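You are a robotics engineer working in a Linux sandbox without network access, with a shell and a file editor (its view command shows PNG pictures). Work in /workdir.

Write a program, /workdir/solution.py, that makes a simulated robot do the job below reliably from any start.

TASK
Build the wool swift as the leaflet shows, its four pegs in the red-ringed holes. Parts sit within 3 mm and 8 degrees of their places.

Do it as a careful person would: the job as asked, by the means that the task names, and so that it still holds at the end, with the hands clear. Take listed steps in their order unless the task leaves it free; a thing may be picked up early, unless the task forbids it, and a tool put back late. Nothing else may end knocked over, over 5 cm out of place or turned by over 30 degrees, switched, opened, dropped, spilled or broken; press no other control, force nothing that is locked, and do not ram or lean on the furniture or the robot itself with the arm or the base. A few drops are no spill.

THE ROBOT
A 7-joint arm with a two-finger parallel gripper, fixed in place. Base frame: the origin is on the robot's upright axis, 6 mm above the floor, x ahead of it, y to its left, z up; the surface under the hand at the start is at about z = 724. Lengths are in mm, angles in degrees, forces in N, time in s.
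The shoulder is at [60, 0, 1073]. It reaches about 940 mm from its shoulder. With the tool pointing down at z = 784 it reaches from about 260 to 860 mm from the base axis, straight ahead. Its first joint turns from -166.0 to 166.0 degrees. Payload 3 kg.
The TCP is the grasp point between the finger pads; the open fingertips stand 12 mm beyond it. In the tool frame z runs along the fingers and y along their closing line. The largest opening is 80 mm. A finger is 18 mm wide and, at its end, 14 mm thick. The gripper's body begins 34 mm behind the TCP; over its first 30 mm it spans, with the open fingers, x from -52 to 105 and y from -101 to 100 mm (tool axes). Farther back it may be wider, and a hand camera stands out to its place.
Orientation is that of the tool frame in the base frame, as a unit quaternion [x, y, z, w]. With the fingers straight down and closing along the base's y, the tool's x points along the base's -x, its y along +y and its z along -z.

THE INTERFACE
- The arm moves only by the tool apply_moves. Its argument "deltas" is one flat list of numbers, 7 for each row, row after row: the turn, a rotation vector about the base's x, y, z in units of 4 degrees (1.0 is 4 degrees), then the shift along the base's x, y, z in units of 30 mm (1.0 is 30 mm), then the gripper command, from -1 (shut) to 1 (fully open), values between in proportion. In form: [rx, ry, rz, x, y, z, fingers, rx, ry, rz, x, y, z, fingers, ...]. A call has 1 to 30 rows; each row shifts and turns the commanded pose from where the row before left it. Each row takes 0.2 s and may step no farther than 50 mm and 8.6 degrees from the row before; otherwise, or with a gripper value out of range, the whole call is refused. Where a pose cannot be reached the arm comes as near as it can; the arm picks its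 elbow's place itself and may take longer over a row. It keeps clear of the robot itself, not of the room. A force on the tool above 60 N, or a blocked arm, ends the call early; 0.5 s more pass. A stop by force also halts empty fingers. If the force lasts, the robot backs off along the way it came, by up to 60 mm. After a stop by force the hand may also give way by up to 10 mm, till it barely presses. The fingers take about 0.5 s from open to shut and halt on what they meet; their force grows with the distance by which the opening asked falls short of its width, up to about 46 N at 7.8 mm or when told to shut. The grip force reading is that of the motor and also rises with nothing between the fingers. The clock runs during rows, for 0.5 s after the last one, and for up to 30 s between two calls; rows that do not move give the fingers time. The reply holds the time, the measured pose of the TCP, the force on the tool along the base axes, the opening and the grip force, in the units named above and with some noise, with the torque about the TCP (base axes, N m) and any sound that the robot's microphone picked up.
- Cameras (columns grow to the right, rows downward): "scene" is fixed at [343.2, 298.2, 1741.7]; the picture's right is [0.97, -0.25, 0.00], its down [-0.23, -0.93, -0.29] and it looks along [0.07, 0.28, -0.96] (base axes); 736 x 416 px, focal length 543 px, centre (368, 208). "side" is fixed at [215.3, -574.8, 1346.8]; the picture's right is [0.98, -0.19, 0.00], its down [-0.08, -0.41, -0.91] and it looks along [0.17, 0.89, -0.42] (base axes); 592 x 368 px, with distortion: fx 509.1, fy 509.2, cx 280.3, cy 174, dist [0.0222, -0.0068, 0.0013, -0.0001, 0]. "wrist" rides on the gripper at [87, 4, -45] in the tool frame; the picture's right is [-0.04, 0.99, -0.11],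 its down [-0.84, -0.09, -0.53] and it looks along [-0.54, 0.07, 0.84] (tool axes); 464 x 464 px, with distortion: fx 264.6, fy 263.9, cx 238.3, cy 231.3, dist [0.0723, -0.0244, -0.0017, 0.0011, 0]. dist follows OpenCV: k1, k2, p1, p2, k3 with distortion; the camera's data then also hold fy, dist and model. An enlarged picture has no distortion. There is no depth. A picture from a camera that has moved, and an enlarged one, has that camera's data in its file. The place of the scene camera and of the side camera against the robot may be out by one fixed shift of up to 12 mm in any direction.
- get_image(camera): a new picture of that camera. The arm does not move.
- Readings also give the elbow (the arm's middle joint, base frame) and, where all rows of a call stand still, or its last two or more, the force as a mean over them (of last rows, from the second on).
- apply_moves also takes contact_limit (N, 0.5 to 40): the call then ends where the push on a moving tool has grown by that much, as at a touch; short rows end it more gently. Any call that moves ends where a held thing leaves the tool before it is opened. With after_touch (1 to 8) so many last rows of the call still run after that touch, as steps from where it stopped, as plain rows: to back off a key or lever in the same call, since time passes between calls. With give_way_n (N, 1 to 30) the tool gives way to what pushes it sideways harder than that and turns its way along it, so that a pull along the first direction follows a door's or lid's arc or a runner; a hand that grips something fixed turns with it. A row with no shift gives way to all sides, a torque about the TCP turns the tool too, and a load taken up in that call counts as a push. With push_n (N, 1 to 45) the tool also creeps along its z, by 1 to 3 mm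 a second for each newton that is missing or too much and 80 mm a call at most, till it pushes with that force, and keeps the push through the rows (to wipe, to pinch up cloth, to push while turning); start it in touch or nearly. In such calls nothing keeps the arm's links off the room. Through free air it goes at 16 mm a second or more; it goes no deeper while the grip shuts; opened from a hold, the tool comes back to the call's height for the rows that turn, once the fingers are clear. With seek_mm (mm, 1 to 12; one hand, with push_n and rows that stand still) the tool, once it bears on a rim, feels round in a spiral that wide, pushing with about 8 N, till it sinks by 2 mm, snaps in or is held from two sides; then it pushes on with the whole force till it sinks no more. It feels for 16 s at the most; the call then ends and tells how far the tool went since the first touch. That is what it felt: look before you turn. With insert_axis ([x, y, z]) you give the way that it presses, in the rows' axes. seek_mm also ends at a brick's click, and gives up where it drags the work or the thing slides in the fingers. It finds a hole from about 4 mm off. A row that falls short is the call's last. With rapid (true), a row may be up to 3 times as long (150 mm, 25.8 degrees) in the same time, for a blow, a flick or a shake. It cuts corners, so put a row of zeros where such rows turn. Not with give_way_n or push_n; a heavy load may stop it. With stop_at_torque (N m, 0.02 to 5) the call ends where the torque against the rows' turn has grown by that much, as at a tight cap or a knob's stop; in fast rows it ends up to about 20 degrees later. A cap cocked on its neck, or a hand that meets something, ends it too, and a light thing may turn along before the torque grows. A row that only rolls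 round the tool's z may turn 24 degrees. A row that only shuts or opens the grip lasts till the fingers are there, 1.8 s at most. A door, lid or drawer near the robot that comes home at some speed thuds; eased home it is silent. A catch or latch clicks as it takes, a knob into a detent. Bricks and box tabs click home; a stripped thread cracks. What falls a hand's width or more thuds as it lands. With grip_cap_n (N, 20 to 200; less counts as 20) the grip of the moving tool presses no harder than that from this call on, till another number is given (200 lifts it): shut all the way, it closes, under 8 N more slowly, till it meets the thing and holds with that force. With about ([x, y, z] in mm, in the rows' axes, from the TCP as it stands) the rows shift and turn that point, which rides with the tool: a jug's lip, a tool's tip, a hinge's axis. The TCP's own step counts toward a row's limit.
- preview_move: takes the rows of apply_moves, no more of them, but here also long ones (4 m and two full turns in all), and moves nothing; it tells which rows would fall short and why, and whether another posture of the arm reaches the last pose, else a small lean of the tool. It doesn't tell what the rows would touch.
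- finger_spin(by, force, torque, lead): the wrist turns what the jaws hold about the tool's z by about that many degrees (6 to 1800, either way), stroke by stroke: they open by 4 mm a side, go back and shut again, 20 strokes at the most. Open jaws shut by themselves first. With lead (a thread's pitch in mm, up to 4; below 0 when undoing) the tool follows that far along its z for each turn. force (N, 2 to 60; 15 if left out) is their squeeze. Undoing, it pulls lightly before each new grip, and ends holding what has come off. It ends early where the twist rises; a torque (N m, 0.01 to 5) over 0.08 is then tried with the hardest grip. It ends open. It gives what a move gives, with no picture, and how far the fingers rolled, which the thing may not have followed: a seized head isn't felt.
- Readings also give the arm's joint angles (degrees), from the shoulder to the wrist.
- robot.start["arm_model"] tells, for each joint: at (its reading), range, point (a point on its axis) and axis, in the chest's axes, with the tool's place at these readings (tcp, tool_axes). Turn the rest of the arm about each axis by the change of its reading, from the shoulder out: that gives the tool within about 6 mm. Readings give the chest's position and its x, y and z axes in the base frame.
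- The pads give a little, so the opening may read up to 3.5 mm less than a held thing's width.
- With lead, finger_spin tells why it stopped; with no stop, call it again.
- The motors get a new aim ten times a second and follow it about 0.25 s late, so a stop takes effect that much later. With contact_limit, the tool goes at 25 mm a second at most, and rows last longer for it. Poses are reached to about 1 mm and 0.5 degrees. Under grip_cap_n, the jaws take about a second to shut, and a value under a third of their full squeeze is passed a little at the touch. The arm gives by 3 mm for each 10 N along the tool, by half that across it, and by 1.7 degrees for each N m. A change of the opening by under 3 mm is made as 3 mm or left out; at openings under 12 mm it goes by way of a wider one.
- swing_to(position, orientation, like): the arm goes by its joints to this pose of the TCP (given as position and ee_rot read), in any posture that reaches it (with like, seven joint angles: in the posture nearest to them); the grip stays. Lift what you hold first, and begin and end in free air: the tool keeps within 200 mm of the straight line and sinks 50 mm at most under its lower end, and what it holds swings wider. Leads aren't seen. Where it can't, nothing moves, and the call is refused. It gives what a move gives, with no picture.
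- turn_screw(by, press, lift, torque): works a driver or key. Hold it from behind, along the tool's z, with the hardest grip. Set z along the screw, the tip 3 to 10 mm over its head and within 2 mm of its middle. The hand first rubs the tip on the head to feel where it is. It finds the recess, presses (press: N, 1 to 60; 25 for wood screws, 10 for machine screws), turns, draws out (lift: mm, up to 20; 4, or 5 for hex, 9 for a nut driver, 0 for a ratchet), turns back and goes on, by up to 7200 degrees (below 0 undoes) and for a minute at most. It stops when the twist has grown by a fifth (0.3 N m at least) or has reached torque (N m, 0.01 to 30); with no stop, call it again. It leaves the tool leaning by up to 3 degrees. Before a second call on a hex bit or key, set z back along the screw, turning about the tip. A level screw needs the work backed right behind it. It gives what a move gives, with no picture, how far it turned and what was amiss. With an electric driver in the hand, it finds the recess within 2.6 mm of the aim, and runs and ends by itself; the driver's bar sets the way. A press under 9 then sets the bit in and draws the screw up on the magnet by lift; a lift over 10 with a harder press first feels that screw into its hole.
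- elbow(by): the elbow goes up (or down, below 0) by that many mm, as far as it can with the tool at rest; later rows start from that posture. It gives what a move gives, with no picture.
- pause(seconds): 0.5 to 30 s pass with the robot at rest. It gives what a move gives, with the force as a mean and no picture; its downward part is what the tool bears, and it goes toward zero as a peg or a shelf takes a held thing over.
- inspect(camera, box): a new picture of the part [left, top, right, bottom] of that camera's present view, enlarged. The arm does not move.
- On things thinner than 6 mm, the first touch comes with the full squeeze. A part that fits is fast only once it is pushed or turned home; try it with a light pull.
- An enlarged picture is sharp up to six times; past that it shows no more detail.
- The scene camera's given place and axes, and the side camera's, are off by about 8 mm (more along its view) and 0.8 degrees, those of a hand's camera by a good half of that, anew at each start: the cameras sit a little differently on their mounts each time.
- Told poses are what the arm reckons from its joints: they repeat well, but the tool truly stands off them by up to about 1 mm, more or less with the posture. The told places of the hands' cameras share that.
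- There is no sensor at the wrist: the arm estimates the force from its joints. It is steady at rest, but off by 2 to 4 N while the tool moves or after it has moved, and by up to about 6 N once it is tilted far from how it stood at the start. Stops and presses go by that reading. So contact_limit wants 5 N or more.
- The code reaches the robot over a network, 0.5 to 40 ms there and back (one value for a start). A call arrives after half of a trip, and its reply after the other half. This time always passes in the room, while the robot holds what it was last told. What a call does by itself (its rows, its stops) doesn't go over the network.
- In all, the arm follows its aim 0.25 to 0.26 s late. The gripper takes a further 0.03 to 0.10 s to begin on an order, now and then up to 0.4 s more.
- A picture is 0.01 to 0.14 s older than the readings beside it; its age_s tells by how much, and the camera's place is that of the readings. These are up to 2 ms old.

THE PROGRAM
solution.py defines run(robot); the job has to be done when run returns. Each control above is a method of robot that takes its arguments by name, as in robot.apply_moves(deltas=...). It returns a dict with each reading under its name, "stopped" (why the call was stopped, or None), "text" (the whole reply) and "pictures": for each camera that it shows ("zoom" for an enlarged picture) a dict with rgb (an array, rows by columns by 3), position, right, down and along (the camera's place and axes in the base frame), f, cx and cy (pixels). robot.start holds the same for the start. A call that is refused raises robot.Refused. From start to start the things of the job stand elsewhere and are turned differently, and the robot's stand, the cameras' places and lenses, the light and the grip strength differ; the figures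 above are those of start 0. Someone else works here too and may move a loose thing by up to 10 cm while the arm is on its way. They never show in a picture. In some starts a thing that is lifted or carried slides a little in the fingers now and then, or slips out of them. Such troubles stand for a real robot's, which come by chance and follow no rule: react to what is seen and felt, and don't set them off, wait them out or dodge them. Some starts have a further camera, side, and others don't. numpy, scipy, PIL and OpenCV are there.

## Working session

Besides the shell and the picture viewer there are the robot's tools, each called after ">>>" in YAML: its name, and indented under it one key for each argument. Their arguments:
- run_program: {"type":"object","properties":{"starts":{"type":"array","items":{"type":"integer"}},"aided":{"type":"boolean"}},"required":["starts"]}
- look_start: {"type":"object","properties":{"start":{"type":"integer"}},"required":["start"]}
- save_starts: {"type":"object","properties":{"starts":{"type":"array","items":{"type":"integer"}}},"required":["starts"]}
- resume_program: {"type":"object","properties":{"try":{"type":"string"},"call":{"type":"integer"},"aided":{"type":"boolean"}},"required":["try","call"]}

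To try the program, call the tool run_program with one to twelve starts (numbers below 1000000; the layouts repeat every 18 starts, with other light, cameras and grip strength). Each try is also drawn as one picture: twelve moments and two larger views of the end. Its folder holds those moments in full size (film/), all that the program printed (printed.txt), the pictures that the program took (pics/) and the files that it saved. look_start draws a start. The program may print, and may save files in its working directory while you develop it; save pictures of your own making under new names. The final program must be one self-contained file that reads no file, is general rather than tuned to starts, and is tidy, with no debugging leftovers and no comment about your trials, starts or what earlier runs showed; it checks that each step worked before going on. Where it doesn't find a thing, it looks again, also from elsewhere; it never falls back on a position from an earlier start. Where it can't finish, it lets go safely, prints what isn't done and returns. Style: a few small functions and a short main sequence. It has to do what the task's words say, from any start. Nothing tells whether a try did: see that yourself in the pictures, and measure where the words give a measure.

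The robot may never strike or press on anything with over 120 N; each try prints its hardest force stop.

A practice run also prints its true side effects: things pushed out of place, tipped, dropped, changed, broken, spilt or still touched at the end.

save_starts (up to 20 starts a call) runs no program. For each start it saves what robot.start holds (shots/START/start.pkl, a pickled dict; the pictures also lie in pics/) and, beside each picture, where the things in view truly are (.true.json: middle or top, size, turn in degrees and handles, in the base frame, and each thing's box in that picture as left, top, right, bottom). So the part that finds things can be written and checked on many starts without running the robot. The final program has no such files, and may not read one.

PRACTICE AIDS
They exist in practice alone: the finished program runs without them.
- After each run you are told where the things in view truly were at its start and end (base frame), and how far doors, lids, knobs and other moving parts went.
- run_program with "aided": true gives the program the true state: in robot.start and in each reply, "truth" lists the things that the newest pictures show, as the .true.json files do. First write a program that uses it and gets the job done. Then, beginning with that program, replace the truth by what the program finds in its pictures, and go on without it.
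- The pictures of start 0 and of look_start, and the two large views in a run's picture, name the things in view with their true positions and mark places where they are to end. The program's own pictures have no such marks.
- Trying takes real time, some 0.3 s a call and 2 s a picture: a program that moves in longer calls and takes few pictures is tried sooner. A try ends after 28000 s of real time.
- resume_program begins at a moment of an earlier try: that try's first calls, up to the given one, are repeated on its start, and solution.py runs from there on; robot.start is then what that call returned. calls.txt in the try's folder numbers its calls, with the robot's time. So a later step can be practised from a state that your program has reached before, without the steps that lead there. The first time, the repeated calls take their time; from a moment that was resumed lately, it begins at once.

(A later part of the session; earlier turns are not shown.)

```bash
cd /workdir && cat src/e_plan.py src/g_run.py
```

```text
# ---------------------------------------------------------------- planning

IMPOSSIBLE = 100
GRIP_DEPTH = {DISC: -3, SPINDLE: 9, PEG: 8}
SLANT_GRIP = {SPINDLE: (11.7, 63.5), PEG: (8, 80)}


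def shifting_holds(thing):
    """The ways to hold a part that is only to be laid down elsewhere, each with a price."""
    if not thing.lying and thing.shape not in LATHS:
        return holds(thing)
    found = []
    for share, lean, spin in product(np.linspace(-0.33, 0.33, 7), (0, -25, -45), (0, 180) if thing.lying else (0,)):
        if thing.lying:
            above = SLANT_GRIP[thing.shape][0] - 2.4 * (lean == 0)
            hold = downward([-above, 0, (0.5 + share) * thing.shape.height * thing.size], 0).stepped([0, 0, 0, 0, -90, 0])
        else:
            hold = downward([share * thing.shape.length, 0, 17], 0)
        found.append(((hold @ level([0, 0, 0], spin)).stepped([0, 0, 0, 0, lean, 0]), 2 * abs(share) - lean / 60))
    return found


def holds(thing):
    """The ways to hold a part for fitting it, as tool poses in its own frame, each with a price."""
    if thing.shape in LATHS:
        return [(downward([offset, 0, 15 + lean / 15], 0).stepped([0, 0, 0, 0, lean, 0]), (offset - 42) / 100 + lean / 60)
                for offset in (42, 56, 70) for lean in (0, 15)]
    if thing.lying:
        above, along = SLANT_GRIP[thing.shape]
        return [(downward([-above, 0, along * thing.size], 0).stepped([0, 0, 0, 0, -45, 0]), 0)]
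    middle = downward([0, 0, thing.shape.height * thing.size - GRIP_DEPTH[thing.shape]], 0)
    return [(middle.stepped([0, 0, 0, 0, lean, 0]), abs(lean) / 20) for lean in (0, 15, -15, 30)]


def opening_for(thing):
    return round(thing.shape.width * thing.size + 13)


def worry(margins):
    return np.sum(np.exp(-np.clip(margins, -20, None) / 6) + IMPOSSIBLE * (margins < 1))


def easiest(bench, thing, hold, hand_tops, thing_tops=None):
    """The easiest tool pose that holds the thing this way, by its symmetry, and the worry that it gives."""
    hand, options, hand_tops = bench.hand, [], hand_tops[apart(hand_tops, thing.pose.p) < 260 + 2 * hold.tilt]
    for spin in np.arange(0.0, 360, 360 if thing.lying else 180 if thing.shape in LATHS else 15):
        tool = thing.pose @ level([0, 0, 0], spin) @ hold
        body = Thing(gripper(opening_for(thing)), tool, 1.0)
        margins = [hand.slack(tool) + 5, gaps(tool, [body, hand.wrist(tool)], hand_tops), [body.corners()[4:, :, 2].min() - bench.z]]
        if thing_tops is not None and (thing.shape in LATHS or thing.lying):
            margins.append(gaps(tool, [thing], thing_tops))
        options.append((worry(np.concatenate(margins)) + abs(hand.twist(tool)[0] - 20) / 2000, tool))
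    return min(options, key=lambda option: option[0])


def plan_grasp(bench, thing, loose, built, goal, choices):
    """The worry and the grasp with which a loose part gets to its goal most easily, by one of these holds."""
    rest = [other for other in loose if other.tag is not thing.tag]
    best, tops, loose_tops = (np.inf, None), bench.tops(rest + built), bench.tops(rest)
    for hold, price in choices:
        if price < best[0]:
            taking, tool = easiest(bench, thing, hold, tops)
            cost = price + taking + easiest(bench, goal, hold, tops, loose_tops)[0]
            best = (cost, tool) if cost < best[0] else best
    return best


def plan_step(bench, loose, built, goal):
    """The worry, the loose part and the grasp that serve this goal best."""
    options = [(*plan_grasp(bench, thing, loose, built, goal, holds(thing)), thing)
               for thing in loose if thing.shape is goal.shape]
    cost, tool, thing = min(options, key=lambda option: option[0])
    return cost, thing, tool


def swift_at(site, size):
    """All parts in their places, in the order of the leaflet."""
    places = [(0, 0, 0), (0, 0, 90), (0, 3, 0), (0, 20, 0), (0, 40, 0), (0, 40, 90)]
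    places += [(PEG_HOLES[1], 58 - TENON, yaw) for yaw in (0, 180, 90, 270)]
    return [Thing(shape, site @ level([0, 0, z * size], yaw) @ level([out * size, 0, 0]), size)
            for shape, (out, z, yaw) in zip(PARTS, places)]


def site_worry(bench, site, limit):
    """Goes through the whole job in thought; gives up once the worry passes the limit."""
    loose, built, total = list(bench.loose), [], 0.0
    for goal in swift_at(site, bench.size):
        if goal.shape is BASE_BAR and any(thing.pose is site for thing in loose):
            cost, thing = 0, next(thing for thing in loose if thing.pose is site)
        else:
            cost, thing, _ = plan_step(bench, loose, built, goal)
        if goal.shape in BARS:
            cost += 15 * bench.overhangs(goal)
        loose.remove(thing)
        built.append(goal)
        total += cost
        if total > limit:
            break
    return total


def roomy_sites(bench, count):
    """Places and turns on the table where the bars and arms have most room, well spread out."""
    area = bench.area[np.abs(apart(bench.area, bench.hand.shoulder) - 570) < 130]
    points, yaws = np.repeat(area, 18, 0), np.tile(np.arange(0.0, 180, 10), len(area))
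    room = np.full(len(points), 60.0)
    for k, (half, yaw, above) in enumerate(((135, 0, 0), (135, 90, 0), (195, 0, 32), (195, 90, 32))):
        gone = (BASE_BAR,) if k == 0 else (*BARS, SPINDLE) if above else BARS
        tops = np.vstack([bench.tops([thing for thing in bench.loose if thing.shape not in gone]), bench.edge])
        line = points[:, None] + np.linspace(-half, half, 13)[:, None] * bearing(yaws + yaw)[:, None]
        room = np.minimum(room, cKDTree(tops[tops[:, 2] > bench.z + above - 1, :2]).query(line[..., :2])[0].min(1) - 22)
    room -= np.abs(apart(points, bench.hand.shoulder) - 560) / 10
    sites = []
    for _ in range(count):
        best = room.argmax()
        sites.append(level(points[best], yaws[best]).lifted_to(bench.z))
        room[(apart(points, points[best]) < 35) & (np.abs(wrap(yaws - yaws[best], 180)) < 25)] = -np.inf
    return sites


def choose_site(bench):
    """Where to build: on the base bar as it lies if there is room round it, or else in the easiest place."""
    site = next(thing.pose for thing in bench.loose if thing.shape is BASE_BAR)
    least = site_worry(bench, site, np.inf) - 0.5
    for other in roomy_sites(bench, 40):
        cost = site_worry(bench, other, least)
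        if cost < least:
            site, least = other, cost
    return site


def beds_for(bench, thing):
    """Places to which a part may be shifted: a lath close by, a fallen rod into the open."""
    if not thing.lying:
        return [level(thing.pose([along, across, 0]), thing.pose.yaw).lifted_to(bench.z)
                for along in range(-120, 121, 60) for across in range(-90, 91, 30)]
    spots = bench.area[np.abs(apart(bench.area, bench.hand.shoulder) - 600) < 160]
    room = cKDTree(np.vstack([bench.tops(), bench.edge])[:, :2]).query(spots[:, :2])[0]
    return [laid_down(thing.shape, level(spot, bench.hand.azimuth(spot) + spin).lifted_to(bench.z), thing.size).pose
            for spot in spots[np.argsort(-room)[:60:10]] for spin in (-60, 60, 120)]


def plan_shift(bench, thing, goal):
    """For a part that cannot be fitted from where it lies: the worry, a better place and the grasp to get it there."""
    options = [(np.inf, thing, None)]
    for bed in map(thing.at, beds_for(bench, thing)):
        if not bench.overhangs(bed):
            cost, tool = plan_grasp(bench, thing, bench.loose, bench.built, bed, shifting_holds(thing))
            options.append((cost + plan_grasp(bench, bed, bench.loose, bench.built, goal, holds(bed))[0], bed, tool))
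    return min(options, key=lambda option: option[0])


def slides_freely(bench, stack, shift, spin, tops):
    """Whether stacked parts touch nothing and stay on the table while their top lath is shifted and turned."""
    key = top_lath(stack)
    stages = [carried(stack, key, key.pose.moved(t * shift) @ level([0, 0, 0], t * spin)) for t in (1, 0.6, 0.3)]
    return all(gaps(part.pose, [part], tops).min() > 3 and not (part.pose.p[2] < bench.z + 9 and bench.overhangs(part))
               for stage in stages for part in stage)


def ways_to_make_room(bench, thing):
    """Slides of a loose lath, or of all that is built, away from a part: the worry, the lath, its grasp and its new place."""
    for stack in [bench.built] * bool(bench.built) + [[other] for other in bench.loose if other.shape in LATHS]:
        key, rest = top_lath(stack), [other for other in bench.parts() if other not in (*stack, thing)]
        if key is thing or beside(stack, thing.middle, 150):
            continue
        tops = bench.tops([*rest, thing])
        for way, far, spin in product(np.arange(0.0, 360, 30), (20, 60, 110), (0, -30, 30)):
            if slides_freely(bench, stack, far * bearing(way), spin, tops):
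                place = key.pose.moved(far * bearing(way)) @ level([0, 0, 0], spin)
                after = bench.tops(rest + carried(stack, key, place))
                taking = min(price + easiest(bench, thing, hold, after)[0] for hold, price in shifting_holds(thing))
                cost, tool = plan_grasp(bench, key, [*rest, thing], [], key.at(place), holds(key))
                yield taking + cost + far / 100 + abs(spin) / 100, key, tool, place


# ---------------------------------------------------------------- the job

TRIES_PER_STEP = 14


@contextmanager
def weathering(bench):
    """Reports a setback or a refused move and lets the program go on."""
    try:
        yield
    except (Setback, bench.hand.robot.Refused) as setback:
        print(f"Setback: {setback}")


def fetch(bench):
    """Takes the part for the next step into the hand, unless it sits in its place already."""
    if bench.missing():
        take_stock(bench)
    at_hand = [thing for thing in bench.loose if thing.shape is PARTS[len(bench.built)]]
    if not at_hand or (bench.missing() and not bench.built):
        raise Setback("not found: " + ", ".join(shape.name for shape in bench.missing()))
    if not bench.built:
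        bench.site = choose_site(bench)
    goal = place_of(bench, len(bench.built))
    nearest = min(at_hand, key=lambda thing: misfit(thing, goal))
    if misfit(nearest, goal) < 1.5:
        bench.forget(nearest)
        bench.built.append(goal)
    else:
        take(bench, goal)


def work(bench):
    """Works at the next step of the leaflet."""
    hand = bench.hand
    if hand.wound > 60:
        bench.rise()
    if bench.astray:
        find_swift(bench)
    if not hand.held:
        fetch(bench)
    if hand.held and bench.shifting:
        put_down(bench)
    elif hand.held:
        fit_in(bench)


def start_afresh(bench):
    """Empties the hand and forgets where the loose parts are, so that all is looked at anew."""
    if bench.hand.held:
        put_down(bench)
    if len(bench.built) == 1:
        bench.built = []
    bench.loose, bench.astray = [], bool(bench.built)


def withdraw(bench):
    """Sets down whatever is still held and takes the hand up, clear of everything."""
    hand = bench.hand
    with weathering(bench):
        if hand.held:
            put_down(bench)
    with weathering(bench):
        if hand.held:
            hand.push(hand.pose.lifted_to(bench.z + 12), 3, contact_limit=7)
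            let_go(hand, hand.held)
    with weathering(bench):
        bench.rise()


def build(bench):
    """Goes through the leaflet's steps, trying each anew after a setback, and checks the whole at the end."""
    tries = Counter()
    while (step := len(bench.built)) < len(PARTS):
        tries[step] += 1
        if tries[step] > TRIES_PER_STEP:
            return
        with weathering(bench):
            if tries[step] % 5 == 0:
                start_afresh(bench)
            work(bench)
    with weathering(bench):
        centre_arms(bench)


def run(robot):
    bench = Bench(Hand(robot))
    build(bench)
    withdraw(bench)
    undone = [shape.name for shape in PARTS[len(bench.built):]]
    print("Not fitted: " + ", ".join(undone) if undone else "The wool swift is built.")
```

```bash
cd /workdir && cat src/f_work.py; cat dev.py
```

```text
# ---------------------------------------------------------------- taking parts

SEEN = 0.45


def sight(bench, thing, tool):
    """Looks at a loose part from above its grasp and notes just where it is."""
    if thing.lying:
        ahead = bench.hand.azimuth(thing.middle) + 30
        tool = downward(thing.middle, ahead + wrap(heading(thing.pose.R[:, 2]) - ahead, 180))
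    bench.travel(bench.stand(tool.moved((110 if thing.shape in LATHS else 60) * Z)))
    bench.hand.grip(80)
    seen = fit([bench.look(thing.points(), 25)], thing, thing.play(3, 0.2, 1))
    bench.forget(thing)
    if seen.support < (SEEN / 2 if thing.lying else SEEN):
        raise Setback(f"the {thing.shape.name} is not where it was")
    bench.loose.append(seen)
    return seen


def fit_ends(view, part, spread):
    """A fit whose support counts the spindle's two ends as much as its sides, which fit wherever it has slid to."""
    part = fit([view], part, spread)
    if part.shape is not SPINDLE or not part.support:
        return part
    strength, jacobian, _ = measure([view], part, 2)
    ends = np.average(nearest_edges(strength)[1], weights=unit(jacobian[:, :3])[:, 2] ** 2)
    return replace(part, support=(part.support + ends) / 2)


def fit_held(view):
    """Fits the held part: it lies about as it did, unless it has clearly slid down or swung between the pads."""
    fingers, thing = view.screens
    seen = fit_ends(view, thing, [2, 0.5, 1.5, 0.3, 1, 0.3] if thing.shape in LATHS else [1.5, 0.5, 1.5, 0.3, 0.3, 0])
    swing = 1.2 if fingers.pose.tilt > 40 else 0.2
    spreads = {SPINDLE: [0.5, 0.5, 3, swing, swing, 0], PEG: [1, 0.5, 4, 1.5, 4, 0], DISC: [5, 0.5, 4, 3, 5, 0]}
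    poses = [thing.pose.moved(-drop * Z) for drop in (1, 8, 16) if seen.support < 0.8]
    slid = [fit_ends(view, replace(thing, pose=pose, pivot=level(pose.inv()(fingers.pose.p))),
                     spreads.get(thing.shape, [6, 0.5, 4, 0.5, 6, 0.5])) for pose in poses]
    return max([seen, *slid], key=lambda part: part.support + 0.08 * (part is seen))


def regard_held(bench):
    """Sees how an upright part lies in the fingers."""
    hand = bench.hand
    if hand.held.at(hand.pose @ hand.held.pose).lying:
        return
    points = hand.pose(hand.held.points())
    view = hand.look(points[apart(points, hand.pose(35 * X)) < 70])
    seen = fit_held(view)
    if seen.support >= SEEN:
        hand.held = hand.held.at(view.screens[0].pose.inv() @ seen.pose)
    elif not bench.shifting:
        bench.shifting = True
        raise Setback(f"the {seen.shape.name} does not lie in the fingers as it should")


def clasp(bench, thing, tool):
    """Brings the fingers down round a part and shuts them on it."""
    hand, width = bench.hand, thing.shape.width * thing.size
    hand.grip(opening_for(thing))
    bench.travel(tool.moved(35 * unit(Z - tool.R[2, 1] * tool.R[:, 1])))
    bench.forget(thing)
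    hand.move(tool, 4, contact_limit=10)
    hand.grip(0)
    if not 0.6 * width - 1 < hand.width < width + 2:
        let_go(hand, thing)
        raise Setback(f"the fingers missed the {thing.shape.name}")


def let_go(hand, thing):
    hand.held = None
    hand.grip(opening_for(thing))
    hand.move(hand.pose.moved(40 * Z), 8)


def slide(bench, lath, tool, place):
    """Takes hold of a lath, slides it towards a place and lets go; tells where it got to."""
    hand, goal = bench.hand, place @ lath.pose.inv() @ tool
    clasp(bench, lath, tool)
    hand.push(goal, 5, contact_limit=15)
    if not hand.stopped:
        hand.settle(goal)
    moved = lath.at(hand.pose @ tool.inv() @ lath.pose)
    let_go(hand, lath)
    return moved


def make_room(bench, thing):
    """Slides aside what keeps the hand from a part."""
    cost, lath, tool, place = min(ways_to_make_room(bench, thing), key=lambda way: way[0], default=[np.inf] * 4)
    bench.forget(thing)
    if cost >= IMPOSSIBLE:
        raise Setback(f"there is no room to take and fit the {thing.shape.name}")
    bench.astray = lath in bench.built
    moved = slide(bench, lath, tool, place)
    if bench.astray:
        bench.follow(lath, moved)


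def grasp(bench, thing, tool):
    """Shuts the fingers on a loose part and lifts it."""
    hand = bench.hand
    clasp(bench, thing, tool)
    spin = 0 if thing.shape in LATHS or thing.lying else heading(tool.R[:, 1] @ thing.pose.R) - 90
    inside = hand.pose.inv() @ thing.pose @ level([0, 0, 0], spin)
    hand.held = replace(thing, pose=inside.moved(-inside.p[1] * Y), sunk=-1.0)
    hand.move(tool.moved(30 * Z), 6, contact_limit=20)


def take(bench, goal):
    """Picks up the part that is to go to the goal, or, if it lies awkwardly, to a better place first."""
    thing = bench.home = sight(bench, *plan_step(bench, bench.loose, bench.built, goal)[1:])
    cost, tool = plan_grasp(bench, thing, bench.loose, bench.built, goal, holds(thing))
    bench.shifting = cost >= IMPOSSIBLE and (thing.lying or thing.shape in LATHS)
    if bench.shifting:
        cost, bench.home, tool = plan_shift(bench, thing, goal)
    if cost < IMPOSSIBLE:
        grasp(bench, thing, tool)
    else:
        make_room(bench, thing)


# ---------------------------------------------------------------- fitting parts

ENTRY = {BASE_BAR: 2, CROSS_BAR: 20, SPINDLE: 17, DISC: 51, LOWER_ARM: 31, UPPER_ARM: 31, PEG: TENON}
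BEARERS = ((), (0,), (0, 1), (0, 1), (0, 1), (4,), (4,), (4,), (5,), (5,))
PROBES = np.vstack([np.zeros(3), 1.8 * bearing(np.arange(0.0, 360, 72)), 4 * bearing(np.arange(20.0, 360, 40))])


def place_of(bench, index):
    """Where the part of this step belongs, by what is built; the arms are free to turn."""
    anchor = bench.built[4 if index > 4 else 0].pose if bench.built else bench.site
    return swift_at(anchor.lifted_to(bench.z), bench.size)[index]


def ringed_hole(views, arm, side):
    """The middle of the red-ringed hole at one end of an arm, as a distance along it."""
    def greenness_round(at):
        ring = arm.points(circle(9, arm.shape.height, side * at))
        tones = [sample(view.green, view.project(ring[None])[0])[0][view.sees(ring, 3, arm.tag)] for view in views]
        return np.concatenate([*tones, [0.0]]).mean()
    return side * min(PEG_HOLES, key=greenness_round)


def refit(bench, views, bearers):
    """Finds built laths again in new pictures; of two crossed ones, each tells the shift across it."""
    for index in bearers:
        thing = bench.built[index]
        seen = fit(views, thing, [3 * (len(bearers) == 1), 3, 0.3, 0.2, 0.2, 1.5])
        if seen.support >= SEEN:
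            bench.follow(thing, seen)
        elif index == bearers[0] or len(measure(views, thing, 1)[0]) > 40:
            bench.astray = True
            raise Setback(f"the {thing.shape.name} is not where it was put")


def seat(bench, views, index):
    """Where the part of this step belongs, by the pictures of the laths that bear it, and where it enters."""
    refit(bench, views, BEARERS[index])
    bearer, goal = bench.built[BEARERS[index][0]], place_of(bench, index)
    if goal.shape is PEG:
        side = np.sign(bearer.pose.inv()(goal.pose.p)[0])
        goal = goal.at(bearer.pose @ level(bench.size * np.array([ringed_hole(views, bearer, side), 0, 18 - TENON])))
    if goal.shape in (DISC, LOWER_ARM):
        leaning = fit(views, bench.built[2], [0.7, 0.7, 0, 2, 2, 0])
        if leaning.support >= SEEN:
            return goal, leaning.top - goal.pose.p
    return goal, ENTRY[goal.shape] * bench.size * Z


def from_both_sides(bench, tool, point):
    views = []
    for side in (-65, 65):
        bench.travel(bench.stand(tool.stepped([-20, side, 0, 0, 0, 0])))
        views.append(bench.look(point, 80))
    return views


def tool_for(bench, goal):
    """The tool pose that puts the held part at the goal."""
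    return easiest(bench, goal, bench.hand.held.pose.inv(), bench.tops(), bench.tops(bench.loose))[1]


def lower(bench, goal, entry):
    """Lowers the held part to the goal, feeling round if it catches; `entry` leads from there to where it enters."""
    hand = bench.hand
    bench.travel(bench.stand(tool_for(bench, goal).moved(entry + 16 * Z)))
    regard_held(bench)
    tool = tool_for(bench, goal)
    for probe in PROBES:
        hand.move(tool.moved(probe + entry + 4 * Z), 10)
        hand.settle(tool.moved(probe + entry))
        hand.push(tool.moved(probe / 2 - (0 if goal.shape is PEG or goal.lying else 1.5) * Z), 2, contact_limit=7)
        if hand.pose.p[2] < tool.p[2] + 4:
            hand.settle(tool.moved(probe / 2))
            return let_go(hand, goal)
        hand.move(hand.pose.lifted_to(tool.p[2] + entry[2] + 8), 5)
    raise Setback(f"the {goal.shape.name} did not go in")


def put_down(bench):
    """Sets the held part down in the place that was noted when it was taken."""
    lower(bench, bench.home, max(bench.home.sunk + 2, 2) * Z)
    bench.loose.append(bench.home)


def check_part(bench, views, index):
    """Sees whether the newest part sits in its place; if not, it counts as loose again."""
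    thing = bench.built[index]
    with suppress(Setback):
        refit(bench, views, BEARERS[index])
        thing = bench.built[index]
        seen = fit(views, thing, [2, 2, 2, 1.5, 1.5, 1.5 if thing.shape in LATHS else 0])
        if seen.support >= SEEN and not index:
            return bench.follow(thing, seen)
        if seen.support >= SEEN and misfit(seen, thing) <= 2.5:
            return
        bench.loose += [seen] * (seen.support >= SEEN)
    del bench.built[index]
    raise Setback(f"the {thing.shape.name} does not sit in its place")


def fit_in(bench):
    """Looks at the held part's seat, lowers the part into it, and looks whether it sits right."""
    hand, index = bench.hand, len(bench.built)
    goal, entry = place_of(bench, index), ENTRY[PARTS[index]] * bench.size * Z
    regard_held(bench)
    if index:
        tool = tool_for(bench, goal).moved(entry + 20 * Z)
        goal, entry = seat(bench, from_both_sides(bench, tool, goal.pose.p + entry / 2), index)
    lower(bench, goal, entry)
    bench.built.append(goal)
    hand.grip(80)
    check_part(bench, from_both_sides(bench, hand.pose.stepped([0, 0, -40, 0, 0, 0]), goal.middle), index)


def find_swift(bench):
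    """Looks for what is built so far from high up, after it was not where it had been."""
    key = top_lath(bench.built)
    views = bench.look_from(key.top, [(spin, (0, side, 280), 350) for spin, side in ((-40, 90), (40, -90))])
    points = grid(key.pose.p, 400, 4, key.top[2] - 8)
    strips = find_strips(greenness(views, points) < WOOD_TONE, points, key.shape.length * key.size, key.shape.width * key.size + 3, 5)
    guesses = [key.at(level(strip.p, key.pose.yaw + wrap(strip.yaw - key.pose.yaw, 180)).lifted_to(key.pose.p[2]))
               for _, strip in strips if apart(strip.p, key.pose.p) < 130 and abs(wrap(strip.yaw - key.pose.yaw, 180)) < 45]
    plain = replace(key.shape, rims=key.shape.rims[1:])
    seen = best_fit(views, [replace(guess, shape=plain) for guess in (key, *guesses)], [8, 5, 0, 0, 0, 2])
    if seen.support < SEEN:
        raise Setback("what was built is not to be found")
    bench.follow(key, seen)
    bench.astray = False


def off_centre(bench):
    """The way from the middle of the arms to the middle of the foot, as seen from three sides."""
    views = bench.look_from(bench.built[3].top, ROUND_ABOUT, bench.built[3:])
    refit(bench, views, (4,))
    middle = bench.built[0].pose
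    guesses = [Thing(FOOT, middle @ level([0, 0, 0], spin), bench.size) for spin in range(0, 90, 6)]
    foot = narrow_down(views, guesses, [2, 2, 0.3, 0, 0, 2])
    if foot.support < SEEN:
        raise Setback("the foot is not to be seen under the arms")
    return (foot.pose.p - middle.p) * [1, 1, 0]


def centre_arms(bench):
    """The spindle has play in its holes; if the arms have come to sit off the middle, slides them back."""
    for _ in range(3):
        way = off_centre(bench)
        arm = top_lath(bench.built)
        place = arm.pose.moved(way)
        cost, tool = plan_grasp(bench, arm, [], bench.built, arm.at(place), holds(arm))
        if np.linalg.norm(way) < 1.6 or cost >= IMPOSSIBLE:
            return
        bench.follow(arm, slide(bench, arm, tool, place))
        bench.hand.grip(80)
"""dev wrapper: records all calls and replies; draws fits"""
import sys,pickle,os,time,traceback,numpy as np
sys.path.insert(0,'/workdir')
import sol
from dbg import *
np.set_printoptions(precision=2,suppress=True,linewidth=200)
KNOWN={'time_s','position','ee_rot','force','ft_torque','width','gripper_force','joint angles','elbow','chest position','chest axes',"joints allow a turn about the tool's z of",'truth','mean force'}
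KEEP=[]
class Rec:
    def __init__(s,robot):
        s.r=robot; s.start=robot.start; s.Refused=robot.Refused; s.n=0; s.truth=robot.start.get('truth'); s.cmd=np.array(robot.start['position'])
    def __getattr__(s,name):
        def call(**k):
            a=getattr(s.r,name)(**k); s.n+=1
            if a.get('truth'): s.truth=a['truth']
            if name=='apply_moves':
                s.cmd=s.cmd+np.reshape(k['deltas'],(-1,7))[:,3:6].sum(0)*30
                if a['stopped']: s.cmd=np.array(a['position'])
            if name not in('inspect','get_image'):
                o={x:y for x,y in k.items() if x!='deltas'}; a_st=(a['stopped'] or '')[:70]
                print(f"      [{s.n}] t={a.get('time_s')} {name[:5]} {o or ''} n={len(k.get('deltas',[]))//7} p={a.get('position')} e={np.round(a['position']-s.cmd,1)} F={a.get('force')} w={a.get('width')} j={np.round(a.get('joint angles',[])).astype(int).tolist()}",('STOP '+a_st) if a_st else '', [l[:200] for l in a['text'].split('\n') if l.split(':')[0] not in KNOWN and not (a_st and l.startswith(a_st))] or '')
            return a
        return call
def desc(t): return f"{t.shape.name} p={t.pose.p} yaw={t.pose.yaw:.1f} tilt={t.pose.tilt:.1f} sup={t.support:.2f}"
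def slim(v):
    return dict(rgb=v.rgb,position=v.told.p,right=v.told.R[:,0],down=v.told.R[:,1],along=v.told.R[:,2],f=v.f,cx=v.centre[0]+.5,cy=v.centre[1]+.5,fix=v.fix.copy(),screens=[pack(t) for t in v.screens],n=v.n)
def pack(t):
    KEEP.append(t.tag)
    return (t.shape.name if t.shape in sol.PARTS else t.shape.solids,t.pose.p,t.pose.R,t.size,t.sunk,t.support,id(t.tag))
def unpack(d):
    sh=next(s for s in sol.PARTS if s.name==d[0]) if isinstance(d[0],str) else sol.Shape('gripper',d[0])
    return sol.Thing(sh,sol.Pose(d[1],d[2]),*d[3:6],TAGS.setdefault(d[6],object()) if len(d)>6 else object())
def fat(d,fix=None):
    v=sol.View(d,d['fix'] if fix is None else fix,[unpack(t) for t in d['screens']]); v.n=d['n']; return v
def state(b):
    d=dict(b.__dict__); h=d.pop('hand'); d['loose']=[pack(t) for t in b.loose]; d['built']=[pack(t) for t in b.built]; d['home']=b.home and pack(b.home); d['site']=b.site and (b.site.p,b.site.R)
    d['_hand']=(h.fix.copy(),h.opening,h.held and pack(h.held)); return d
def restore(b,d):
    d=dict(d); fix,op,held=d.pop('_hand'); b.__dict__.update(d); b.loose=[unpack(t) for t in d['loose']]; b.built=[unpack(t) for t in d['built']]
    b.home=d.get('home') and unpack(d['home']); b.site=d.get('site') and sol.Pose(*d['site'])
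    b.hand.fix[:]=fix; b.hand.opening=op; b.hand.held=held and unpack(held)
TAGS={}; MIS=[]; OFF=[]
LOG=dict(views={},fits=[],states=[])
def instrument(rec):
    look0=sol.Hand.look
    def look(self,*a,**k):
        v=look0(self,*a,**k); v.n=rec.n; LOG['views'][v.n]=slim(v); return v
    sol.Hand.look=look
    fit0=sol.fit
    def fit(views,thing,spread):
        r=fit0(views,thing,spread); who=sys._getframe(1).f_code.co_name
        if who in('<genexpr>','best_fit','narrow_down_'): who=sys._getframe(3).f_code.co_name if who=='<genexpr>' and sys._getframe(2).f_code.co_name=='best_fit' else who
        if who!='calibrate' and sys._getframe(2).f_code.co_name!='calibrate':
            LOG['fits'].append((who,[v.n for v in views],[[pack(t) for t in v.screens] for v in views],pack(thing),list(spread),pack(r)))
            ch=thing.pose.inv()@r.pose
            if who!='narrow_down' or r.support>.5: print(f"   fit#{len(LOG['fits'])-1} {who} {[v.n for v in views]} {desc(r)} d={ch.p} {sol.rotvec(ch.R)}")
        return r
    sol.fit=fit
    co0=sol.calibrate
    def calibrate(views,thing):
        r=co0(views,thing); print('   CAL',desc(r),'size',round(r.size,4),'fix',views[0].fix); return r
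    sol.calibrate=calibrate
    oc0=sol.off_centre
    def off_centre(b):
        r=oc0(b); print('OFF',r); OFF.append(round(float(np.linalg.norm(r)),1)); return r
    sol.off_centre=off_centre
    mf0=sol.misfit
    def misfit(a,b):
        r=mf0(a,b)
        if sys._getframe(1).f_code.co_name in('check_part','review'): print('      misfit',round(r,2)); MIS.append(round(float(r),1))
        return r
    sol.misfit=misfit
def save(): pickle.dump(LOG,open('log.pkl','wb'))

def overview(b):
    """dev only: ends with a picture that shows the swift, so that true places are told"""
    h=b.hand
    try:
        c=b.built[0].pose.p if b.built else np.array([400,400,b.z])
        b.look_from(c,[(0,(-150,0,420),500)]); b.hand.robot.get_image(camera='wrist')
    except Exception as e: print('overview failed',e)
def drive(robot,resume=None,hook=None):
    import builtins,io
    out=sys.stdout; sys.stdout=open('log.txt','w'); SUM=[]
    rec=Rec(robot); instrument(rec)
    if resume:
        import glob
        L=pickle.load(open(glob.glob(f'/workdir/runs/{resume[0]}/log.pkl')[0],'rb')); rec.n=resume[1]
        rec.start={**L['start'],**{k:v for k,v in robot.start.items() if k!='pictures'}}
    LOG['start']={k:v for k,v in rec.start.items() if k!='truth'} if not resume else L['start']
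    if resume:
        now=rec.start; rec.start=L['start']; hand=sol.Hand(rec); hand.note(now); hand.aim=hand.pose
    else: hand=sol.Hand(rec)
    b=sol.Bench(hand)
    if resume: restore(b,dict(L['states'])[resume[1]])
    cs=sol.choose_site
    def choose_site(bench):
        LOG['states'].append((rec.n,state(b))); t0=time.time(); r=cs(bench); print('SITE',r.p,r.yaw,sol.site_worry(bench,r,np.inf),time.time()-t0)
        plan_picture(sol,b,sol.swift_at(r,b.size)).save('plan.png'); return r
    sol.choose_site=choose_site
    w0=sol.work
    def work(bench):
        print(f'== call {rec.n}: step {len(b.built)} {sol.PARTS[len(b.built)].name}'); LOG['states'].append((rec.n,state(b)))
        try: w0(bench)
        except (sol.Setback,robot.Refused) as e: SUM.append(f'{rec.n}:'+str(e).replace('the ','').replace(' out of fingers','')[:60]); raise
    sol.work=work
    sol.Hand=lambda r:hand; sol.Bench=lambda h:b
    if hook: hook(rec,b)
    try: sol.run(rec)
    except Exception: traceback.print_exc(file=sys.stdout); SUM.append(traceback.format_exc()[-500:])
    LOG['states'].append((rec.n,state(b))); n=rec.n; overview(b); save(); print('END built',len(b.built),'cpu',time.process_time())
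    sys.stdout.close(); sys.stdout=out; print('built',len(b.built),'misfit',max(MIS,default=0),'off',OFF,'|',' | '.join(SUM))

def dropper(chance,seed=0):
    """dev only: lets a carried part fall at a random moment; chance maps part name to probability"""
    def hook(rec,b):
        rng=np.random.default_rng(seed+int(rec.start['pictures']['wrist']['rgb'].sum())); h=b.hand; send0=h.send; st=dict(tag=None,left=None,done=set())
        def send(rows,**o):
            if h.held and h.held.tag is not st['tag']:
                st['tag']=h.held.tag; k=len(b.built)
                st['left']=rng.uniform(15,400) if k not in st['done'] and rng.random()<chance.get(h.held.shape.name,0) else None
            if h.held and st['left'] is not None:
                cum=np.cumsum([np.linalg.norm(r[3:])*30 for r in rows])
                if cum[-1]>st['left']:
                    i=int(np.searchsorted(cum,st['left'])); st['left']=None; st['done'].add(len(b.built)); w=(h.width+9)/40-1
                    rr=[np.r_[r,-1] for r in rows[:i]]+[np.r_[r,w] for r in (list(rows[i:i+2])+[np.zeros(6)]*2)[:3]]
                    if len(rr)>30: rec.apply_moves(deltas=[float(x) for r in rr[:5] for x in r]); rr=rr[5:]
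                    a=rec.apply_moves(deltas=[float(x) for r in rr for x in r]); print('DROP',h.held.shape.name,a['position'])
                    h.note(a); h.aim=h.pose; return send0([np.zeros(6)]*2)
                st['left']-=cum[-1]
            return send0(rows,**o)
        h.send=send
    return hook
```

```bash
cd /workdir && cat t14.py t16.py t18.py t33.py sm.sh lg.sh vf.py; ls runs | tail -30; nproc
```

```text
from vf import *
def bench_at(L,call,k=0):
    class R: start=L['start']
    b=sol.Bench(sol.Hand(R)); restore(b,[s for n,s in L['states'] if n==call][k]); return b
def explain(b,thing,goal):
    rest=[t for t in b.loose if t is not thing]; tops=b.tops(rest+b.built)
    for hold,price in sol.holds(thing,goal):
        for nm,t in (('take',thing),('fit ',goal)):
            c,tool=sol.easiest(b,t,hold,tops,None if t is thing else b.tops(rest))
            print(nm,hold.p.round(),round(hold.tilt),round(c,1),b.hand.slack(tool).round(),sol.gaps(tool,[sol.Thing(sol.gripper(sol.opening_for(t)),tool,1.),b.hand.wrist(tool)],tops).round())
if __name__=='__main__':
    L=load(sys.argv[1]); n=next(n for n,s in L['states'] if len(s['loose'])==10); b=bench_at(L,n)
    for t in b.loose: print(desc(t))
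    t=next(t for t in b.loose if t.shape is sol.CROSS_BAR); site=next(t.pose for t in b.loose if t.shape is sol.BASE_BAR)
    explain(b,t,sol.swift_at(site,b.size)[1])
import sys; from vf import *
ims=[];lab=[]
for a in sys.argv[2:]:
    s,i=a.split(':'); L=load(s)
    for j in i.split(','):
        if j[0]=='v': ims.append(Image.fromarray(L['views'][int(j[1:])]['rgb'])); lab.append(s+j); continue
        who,vs,t0,spread,r=getfit(L,int(j))
        for v in vs: ims.append(overlay(sol,v,[r])); lab.append(f"{s} #{j} {who} v{v.n} {r.shape.name} {r.support:.2f}")
sheet(ims,int(sys.argv[1]),'/tmp/s.png',lab)
from t14 import *
import multiprocessing as mp
def one(a):
    s,lo,hi=a.split(':'); L=load(s); seen=set(); out=[s]
    for i,f in enumerate(L['fits']):
        if f[0] in('lying_rods','find_standing') and tuple(f[1]) not in seen and int(lo)<f[1][0]<int(hi):
            seen.add(tuple(f[1])); who,vs,t0,sp,r=getfit(L,i)
            n=max(n for n,_ in L['states'] if n<f[1][0]); b=bench_at(L,n,-1)
            c=vs[1].pose; ray=c.R@np.r_[(vs[1].extent/2-vs[1].centre)/vs[1].f,1]; spot=c.p+ray*(b.z+48-c.p[2])/ray[2]
            R=list(sol.lying_rods(b,vs,spot))
            if R: out.append(f"  {f[1]} {[x.name for x in b.missing()]} "+' ; '.join(f"{(r.middle-[0,0,b.z]).round(1)} {r.support:.2f}" for r in R))
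    return '\n'.join(out)
with mp.Pool(2) as p: print('\n'.join(p.map(one,sys.argv[1:])))
import sys; from vf import *
# the view that shows a point best: RUN:x,y  or RUN:name (last found)
ims=[];lab=[]
for a in sys.argv[2:]:
    s,q=a.split(':'); L=load(s); z=L['states'][-1][1]['z']
    if q[0].isalpha():
        t=[unpack(f[5]) for f in L['fits'] if f[0]=='sight' and f[5][0].startswith(q)][-1]; p=t.middle; print(s,desc(t),p,sol.heading(t.pose.R[:,2]))
    else: p=np.r_[[float(x) for x in q.split(',')],z+5]
    best=None
    for n in sorted(L['views'])[-45:]:
        d=L['views'][n]; loc=np.array([(p-d['position'])@d[k] for k in('right','down','along')]); px=loc[:2]/loc[2]*d['f']+[d['cx'],d['cy']]
        sc=-np.abs(px-232).max()/150-abs(np.log(d['f']/loc[2]/2.2))
        if loc[2]>0 and (best is None or sc>best[0]): best=(sc,n)
    ims.append(Image.fromarray(L['views'][best[1]]['rgb'])); lab.append(f'{s} v{best[1]}')
sheet(ims,int(sys.argv[1]),'/tmp/s.png',lab)
#!/bin/bash
# summary of runs: sm.sh 014
for d in /workdir/runs/$1*; do echo "## $(basename $d): $(grep -c . $d/calls.txt) calls; $(grep 'CAL' $d/log.txt | sed 's/.*sup=/sup=/' | tr '\n' ' ') $(grep SITE $d/log.txt | cut -c1-70| tr '\n' ' ')"; echo "   misfit: $(grep misfit $d/log.txt | awk '{printf "%s ",$2}')"; grep -E 'Setback|Error|Traceback|END' $d/log.txt | cut -c1-150 | uniq -c | sed 's/^ */   /'; done
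#!/bin/bash
# lg.sh RUN from to : log lines between two call numbers
f=$(ls /workdir/runs/$1/log.txt /workdir/runs/$1/printed.txt 2>/dev/null | head -1)
awk -v a=$2 -v b=$3 'match($0,/^      \[[0-9]+\]/){n=substr($0,8,RLENGTH-8)+0} n>=a&&n<=b' $f | sed -E 's/ e=\[[^]]*\]//; s/ +/ /g; s/stopped in row/row/; s/the force on the tool changed by.*/force/; s/t=[0-9.]+ //' | { if [ -z "$4" ]; then sed 's/ j=\[[^]]*\]//'; else cat; fi; } | cut -c1-200
# usage: vf.py RUN cols fitindex...   -> /tmp/s.png
import sys,glob; from dev import *
def load(run): return pickle.load(open(f'runs/{run}/log.pkl','rb'))
def getfit(L,i):
    who,ns,scr,t0,spread,r=L['fits'][i]; vs=[]
    for n,sc in zip(ns,scr):
        v=fat(L['views'][n]); v.screens=[unpack(t) for t in sc]; vs.append(v)
    return who,vs,unpack(t0),spread,unpack(r)
if __name__=='__main__':
    L=load(sys.argv[1]); ims=[];lab=[]
    for i in sys.argv[3:]:
        if i[0]=='v': ims.append(Image.fromarray(L['views'][int(i[1:])]['rgb'])); lab.append(i); continue
        who,vs,t0,spread,r=getfit(L,int(i))
        for v in vs: ims.append(overlay(sol,v,[r])); lab.append(f"#{i} {who} v{v.n} {r.shape.name} {r.support:.2f}")
    sheet(ims,int(sys.argv[2]),'/tmp/s.png',lab)
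025_start104
025_start105
025_start106
025_start107
025_start108
025_start109
025_start110
025_start111
026_start17
027_start17
028_start24
029_start12
030_start14
031_start12
032_start14
033_start17
034_start12
035_start14
036_start40
036_start41
036_start42
036_start43
036_start44
036_start45
036_start46
036_start47
036_start48
036_start49
036_start50
036_start51
2
```

```bash
cd /workdir && cp -r src src_v5 && ./sm.sh 036 | grep -A12 -E 'start(40|42|43|45|48|50)' | cut -c1-160 | head -90; python3 t33.py 3 036_start42:spindle 036_start45:spindle 036_start43:peg
```

```text
## 036_start40: 802 calls; sup=0.99 size 0.9878 fix [ 2.13 -4.33  4.51  0.2   0.08  0.42]  SITE [307.58 539.67 722.84] 109.22376376717973 3.398349376674924 44.7
   misfit: 1.09 0.61 
   2 Setback: the spindle slipped out of the fingers
   1 Setback: the spacer disc slipped out of the fingers
   6 Setback: not found: spacer disc
   1 END built 3 cpu 266.721950166
## 036_start41: 422 calls; sup=0.96 size 0.966 fix [ 2.67  1.4   7.15  0.55  0.35 -0.03]  SITE [639.9   0.2 735.5] 170.0 4.626724789409467 66.72900104522705 
   misfit: 0.4 0.6 
   2 Setback: the spindle slipped out of the fingers
   1 Setback: the spacer disc slipped out of the fingers
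   6 Setback: there is no room to take and fit the spacer disc
   1 END built 3 cpu 95.934858223
## 036_start42: 332 calls; sup=0.98 size 0.9871 fix [ 1.15 -0.98  1.06 -0.21 -0.39  0.35]  SITE [381.52 515.83 736.62] 48.62541985202273 2.7876949073203896 40.5
   misfit: 0.88 
   1 Setback: the cross bar slipped out of the fingers
   1 Setback: the spindle has shifted in the fingers
   1 Setback: the spindle slipped out of the fingers
   5 Setback: there is no room to take and fit the spindle
   1 END built 2 cpu 96.163915084
## 036_start43: 1297 calls; sup=0.96 size 0.9364 fix [ 3.41 -0.64  4.47  0.04  0.68 -0.15]  SITE [370.13 482.02 732.29] 34.63218676379022 3.1605402268506637 47.
   misfit: 0.72 0.44 0.45 0.48 0.47 0.36 0.58 1.63 
   1 Setback: the cross bar slipped out of the fingers
   1 Setback: the arm did not get to [379. 583. 758.] (stopped in row 8: the force on the tool changed by as much as was asked; the commanded pose now lies
   2 Setback: the spindle slipped out of the fingers
   1 Setback: the spacer disc slipped out of the fingers
   1 Setback: the upper arm slipped out of the fingers
   1 Setback: not found: upper arm
   2 Setback: the peg slipped out of the fingers
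   1 Setback: there is no room to take and fit the peg
   6 Setback: not found: peg
   1 END built 9 cpu 355.161542668
## 036_start44: 407 calls; sup=0.93 size 0.9862 fix [-1.83  2.94  7.63  0.62  0.46 -0.16]  SITE [260.2 500.  733.7] 150.0 2.519163882893071 52.38766670227051 
--
## 036_start45: 359 calls; sup=0.95 size 0.9785 fix [ 2.66  4.25 -1.66 -0.06 -0.58  0.19]  SITE [580.1   0.1 734.8] 150.0 2.9735908346933018 54.452497243881226 
   misfit: 0.53 
   1 Setback: the spindle slipped out of the fingers
   6 Setback: there is no room to take and fit the spindle
   1 END built 2 cpu 134.600347369
## 036_start46: 402 calls; sup=0.96 size 1.0169 fix [ 4.44  1.26 -2.47 -0.16  0.34 -0.14]  SITE [260.1 520.  734.5] 59.99999999999999 3.1106996361857937 16.8852
   misfit: 0.28 0.58 0.99 0.55 0.61 0.93 0.41 0.65 0.55 
   1 Setback: the spindle slipped out of the fingers
   1 Setback: the lower arm slipped out of the fingers
   1 END built 10 cpu 69.249455927
## 036_start47: 477 calls; sup=0.95 size 1.0214 fix [-0.92  3.46  3.81 -0.7  -0.13  0.45]  SITE [360.1 400.  727.4] 89.99999999999999 2.9964009407360614 62.1922
   misfit: 1.01 1.4 0.56 0.9 0.81 0.66 0.21 0.44 1.29 
   1 Setback: the base bar slipped out of the fingers
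--
## 036_start48: 737 calls; sup=0.94 size 0.9301 fix [-0.57  4.95 -7.81  0.19 -0.44 -0.11]  SITE [379.66 496.65 732.15] 27.40747099181943 318.14151493252075 52.7
   misfit: 0.63 0.49 0.42 0.68 0.71 0.73 0.5 0.82 
   1 Setback: the cross bar slipped out of the fingers
   1 Setback: the spindle is not where it was
   1 Setback: the spindle slipped out of the fingers
   1 Setback: the peg slipped out of the fingers
   1 Setback: the arm did not get to [ 253.  634. 1325.] (None)
   2 Setback: the arm did not get to [ 254.  633. 1327.] (None)
   1 Setback: the arm did not get to [ 253.  632. 1327.] (None)
   1 Setback: the peg does not sit in its place
   1 Setback: not found: peg
   1 END built 9 cpu 170.580311444
## 036_start49: 450 calls; sup=0.98 size 1.0558 fix [ 1.47  2.28  0.82 -0.13  0.14  0.21]  SITE [360.2 400.1 731.2] 0.0 2.9091863199685024 37.91816711425781 
--
## 036_start50: 802 calls; sup=0.92 size 1.0107 fix [-7.69  0.8  -0.61 -0.16  0.27 -0.67]  SITE [120.1 580.2 739.5] 50.00000000000001 3.9451298546671008 11.7309
   misfit: 1.04 
   1 Setback: the cross bar slipped out of the fingers
   1 Setback: the spindle slipped out of the fingers
   6 Setback: not found: spindle
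   1 END built 2 cpu 243.627711211
## 036_start51: 414 calls; sup=0.97 size 0.968 fix [-1.96 -0.7  -2.92  0.12  0.06 -0.08]  SITE [260.1 580.1 725.2] 70.0 3.160616490321776 21.898723363876343 
   misfit: 0.51 0.21 1.06 0.37 0.39 0.29 0.43 0.8 0.24 
   1 Setback: the peg slipped out of the fingers
   1 END built 10 cpu 56.454119707
036_start42 spindle p=[606.8  260.35 741.15] yaw=-113.9 tilt=90.0 sup=0.48 [607.93 226.8  741.15] -88.05811243424795
036_start45 spindle p=[ 489.56 -294.91  738.72] yaw=31.1 tilt=90.0 sup=0.48 [ 506.58 -266.32  738.72] 59.232340304600484
036_start43 peg p=[626.07 407.47 739.85] yaw=120.0 tilt=87.9 sup=0.95 [601.92 452.39 741.72] 118.26343769171088
```

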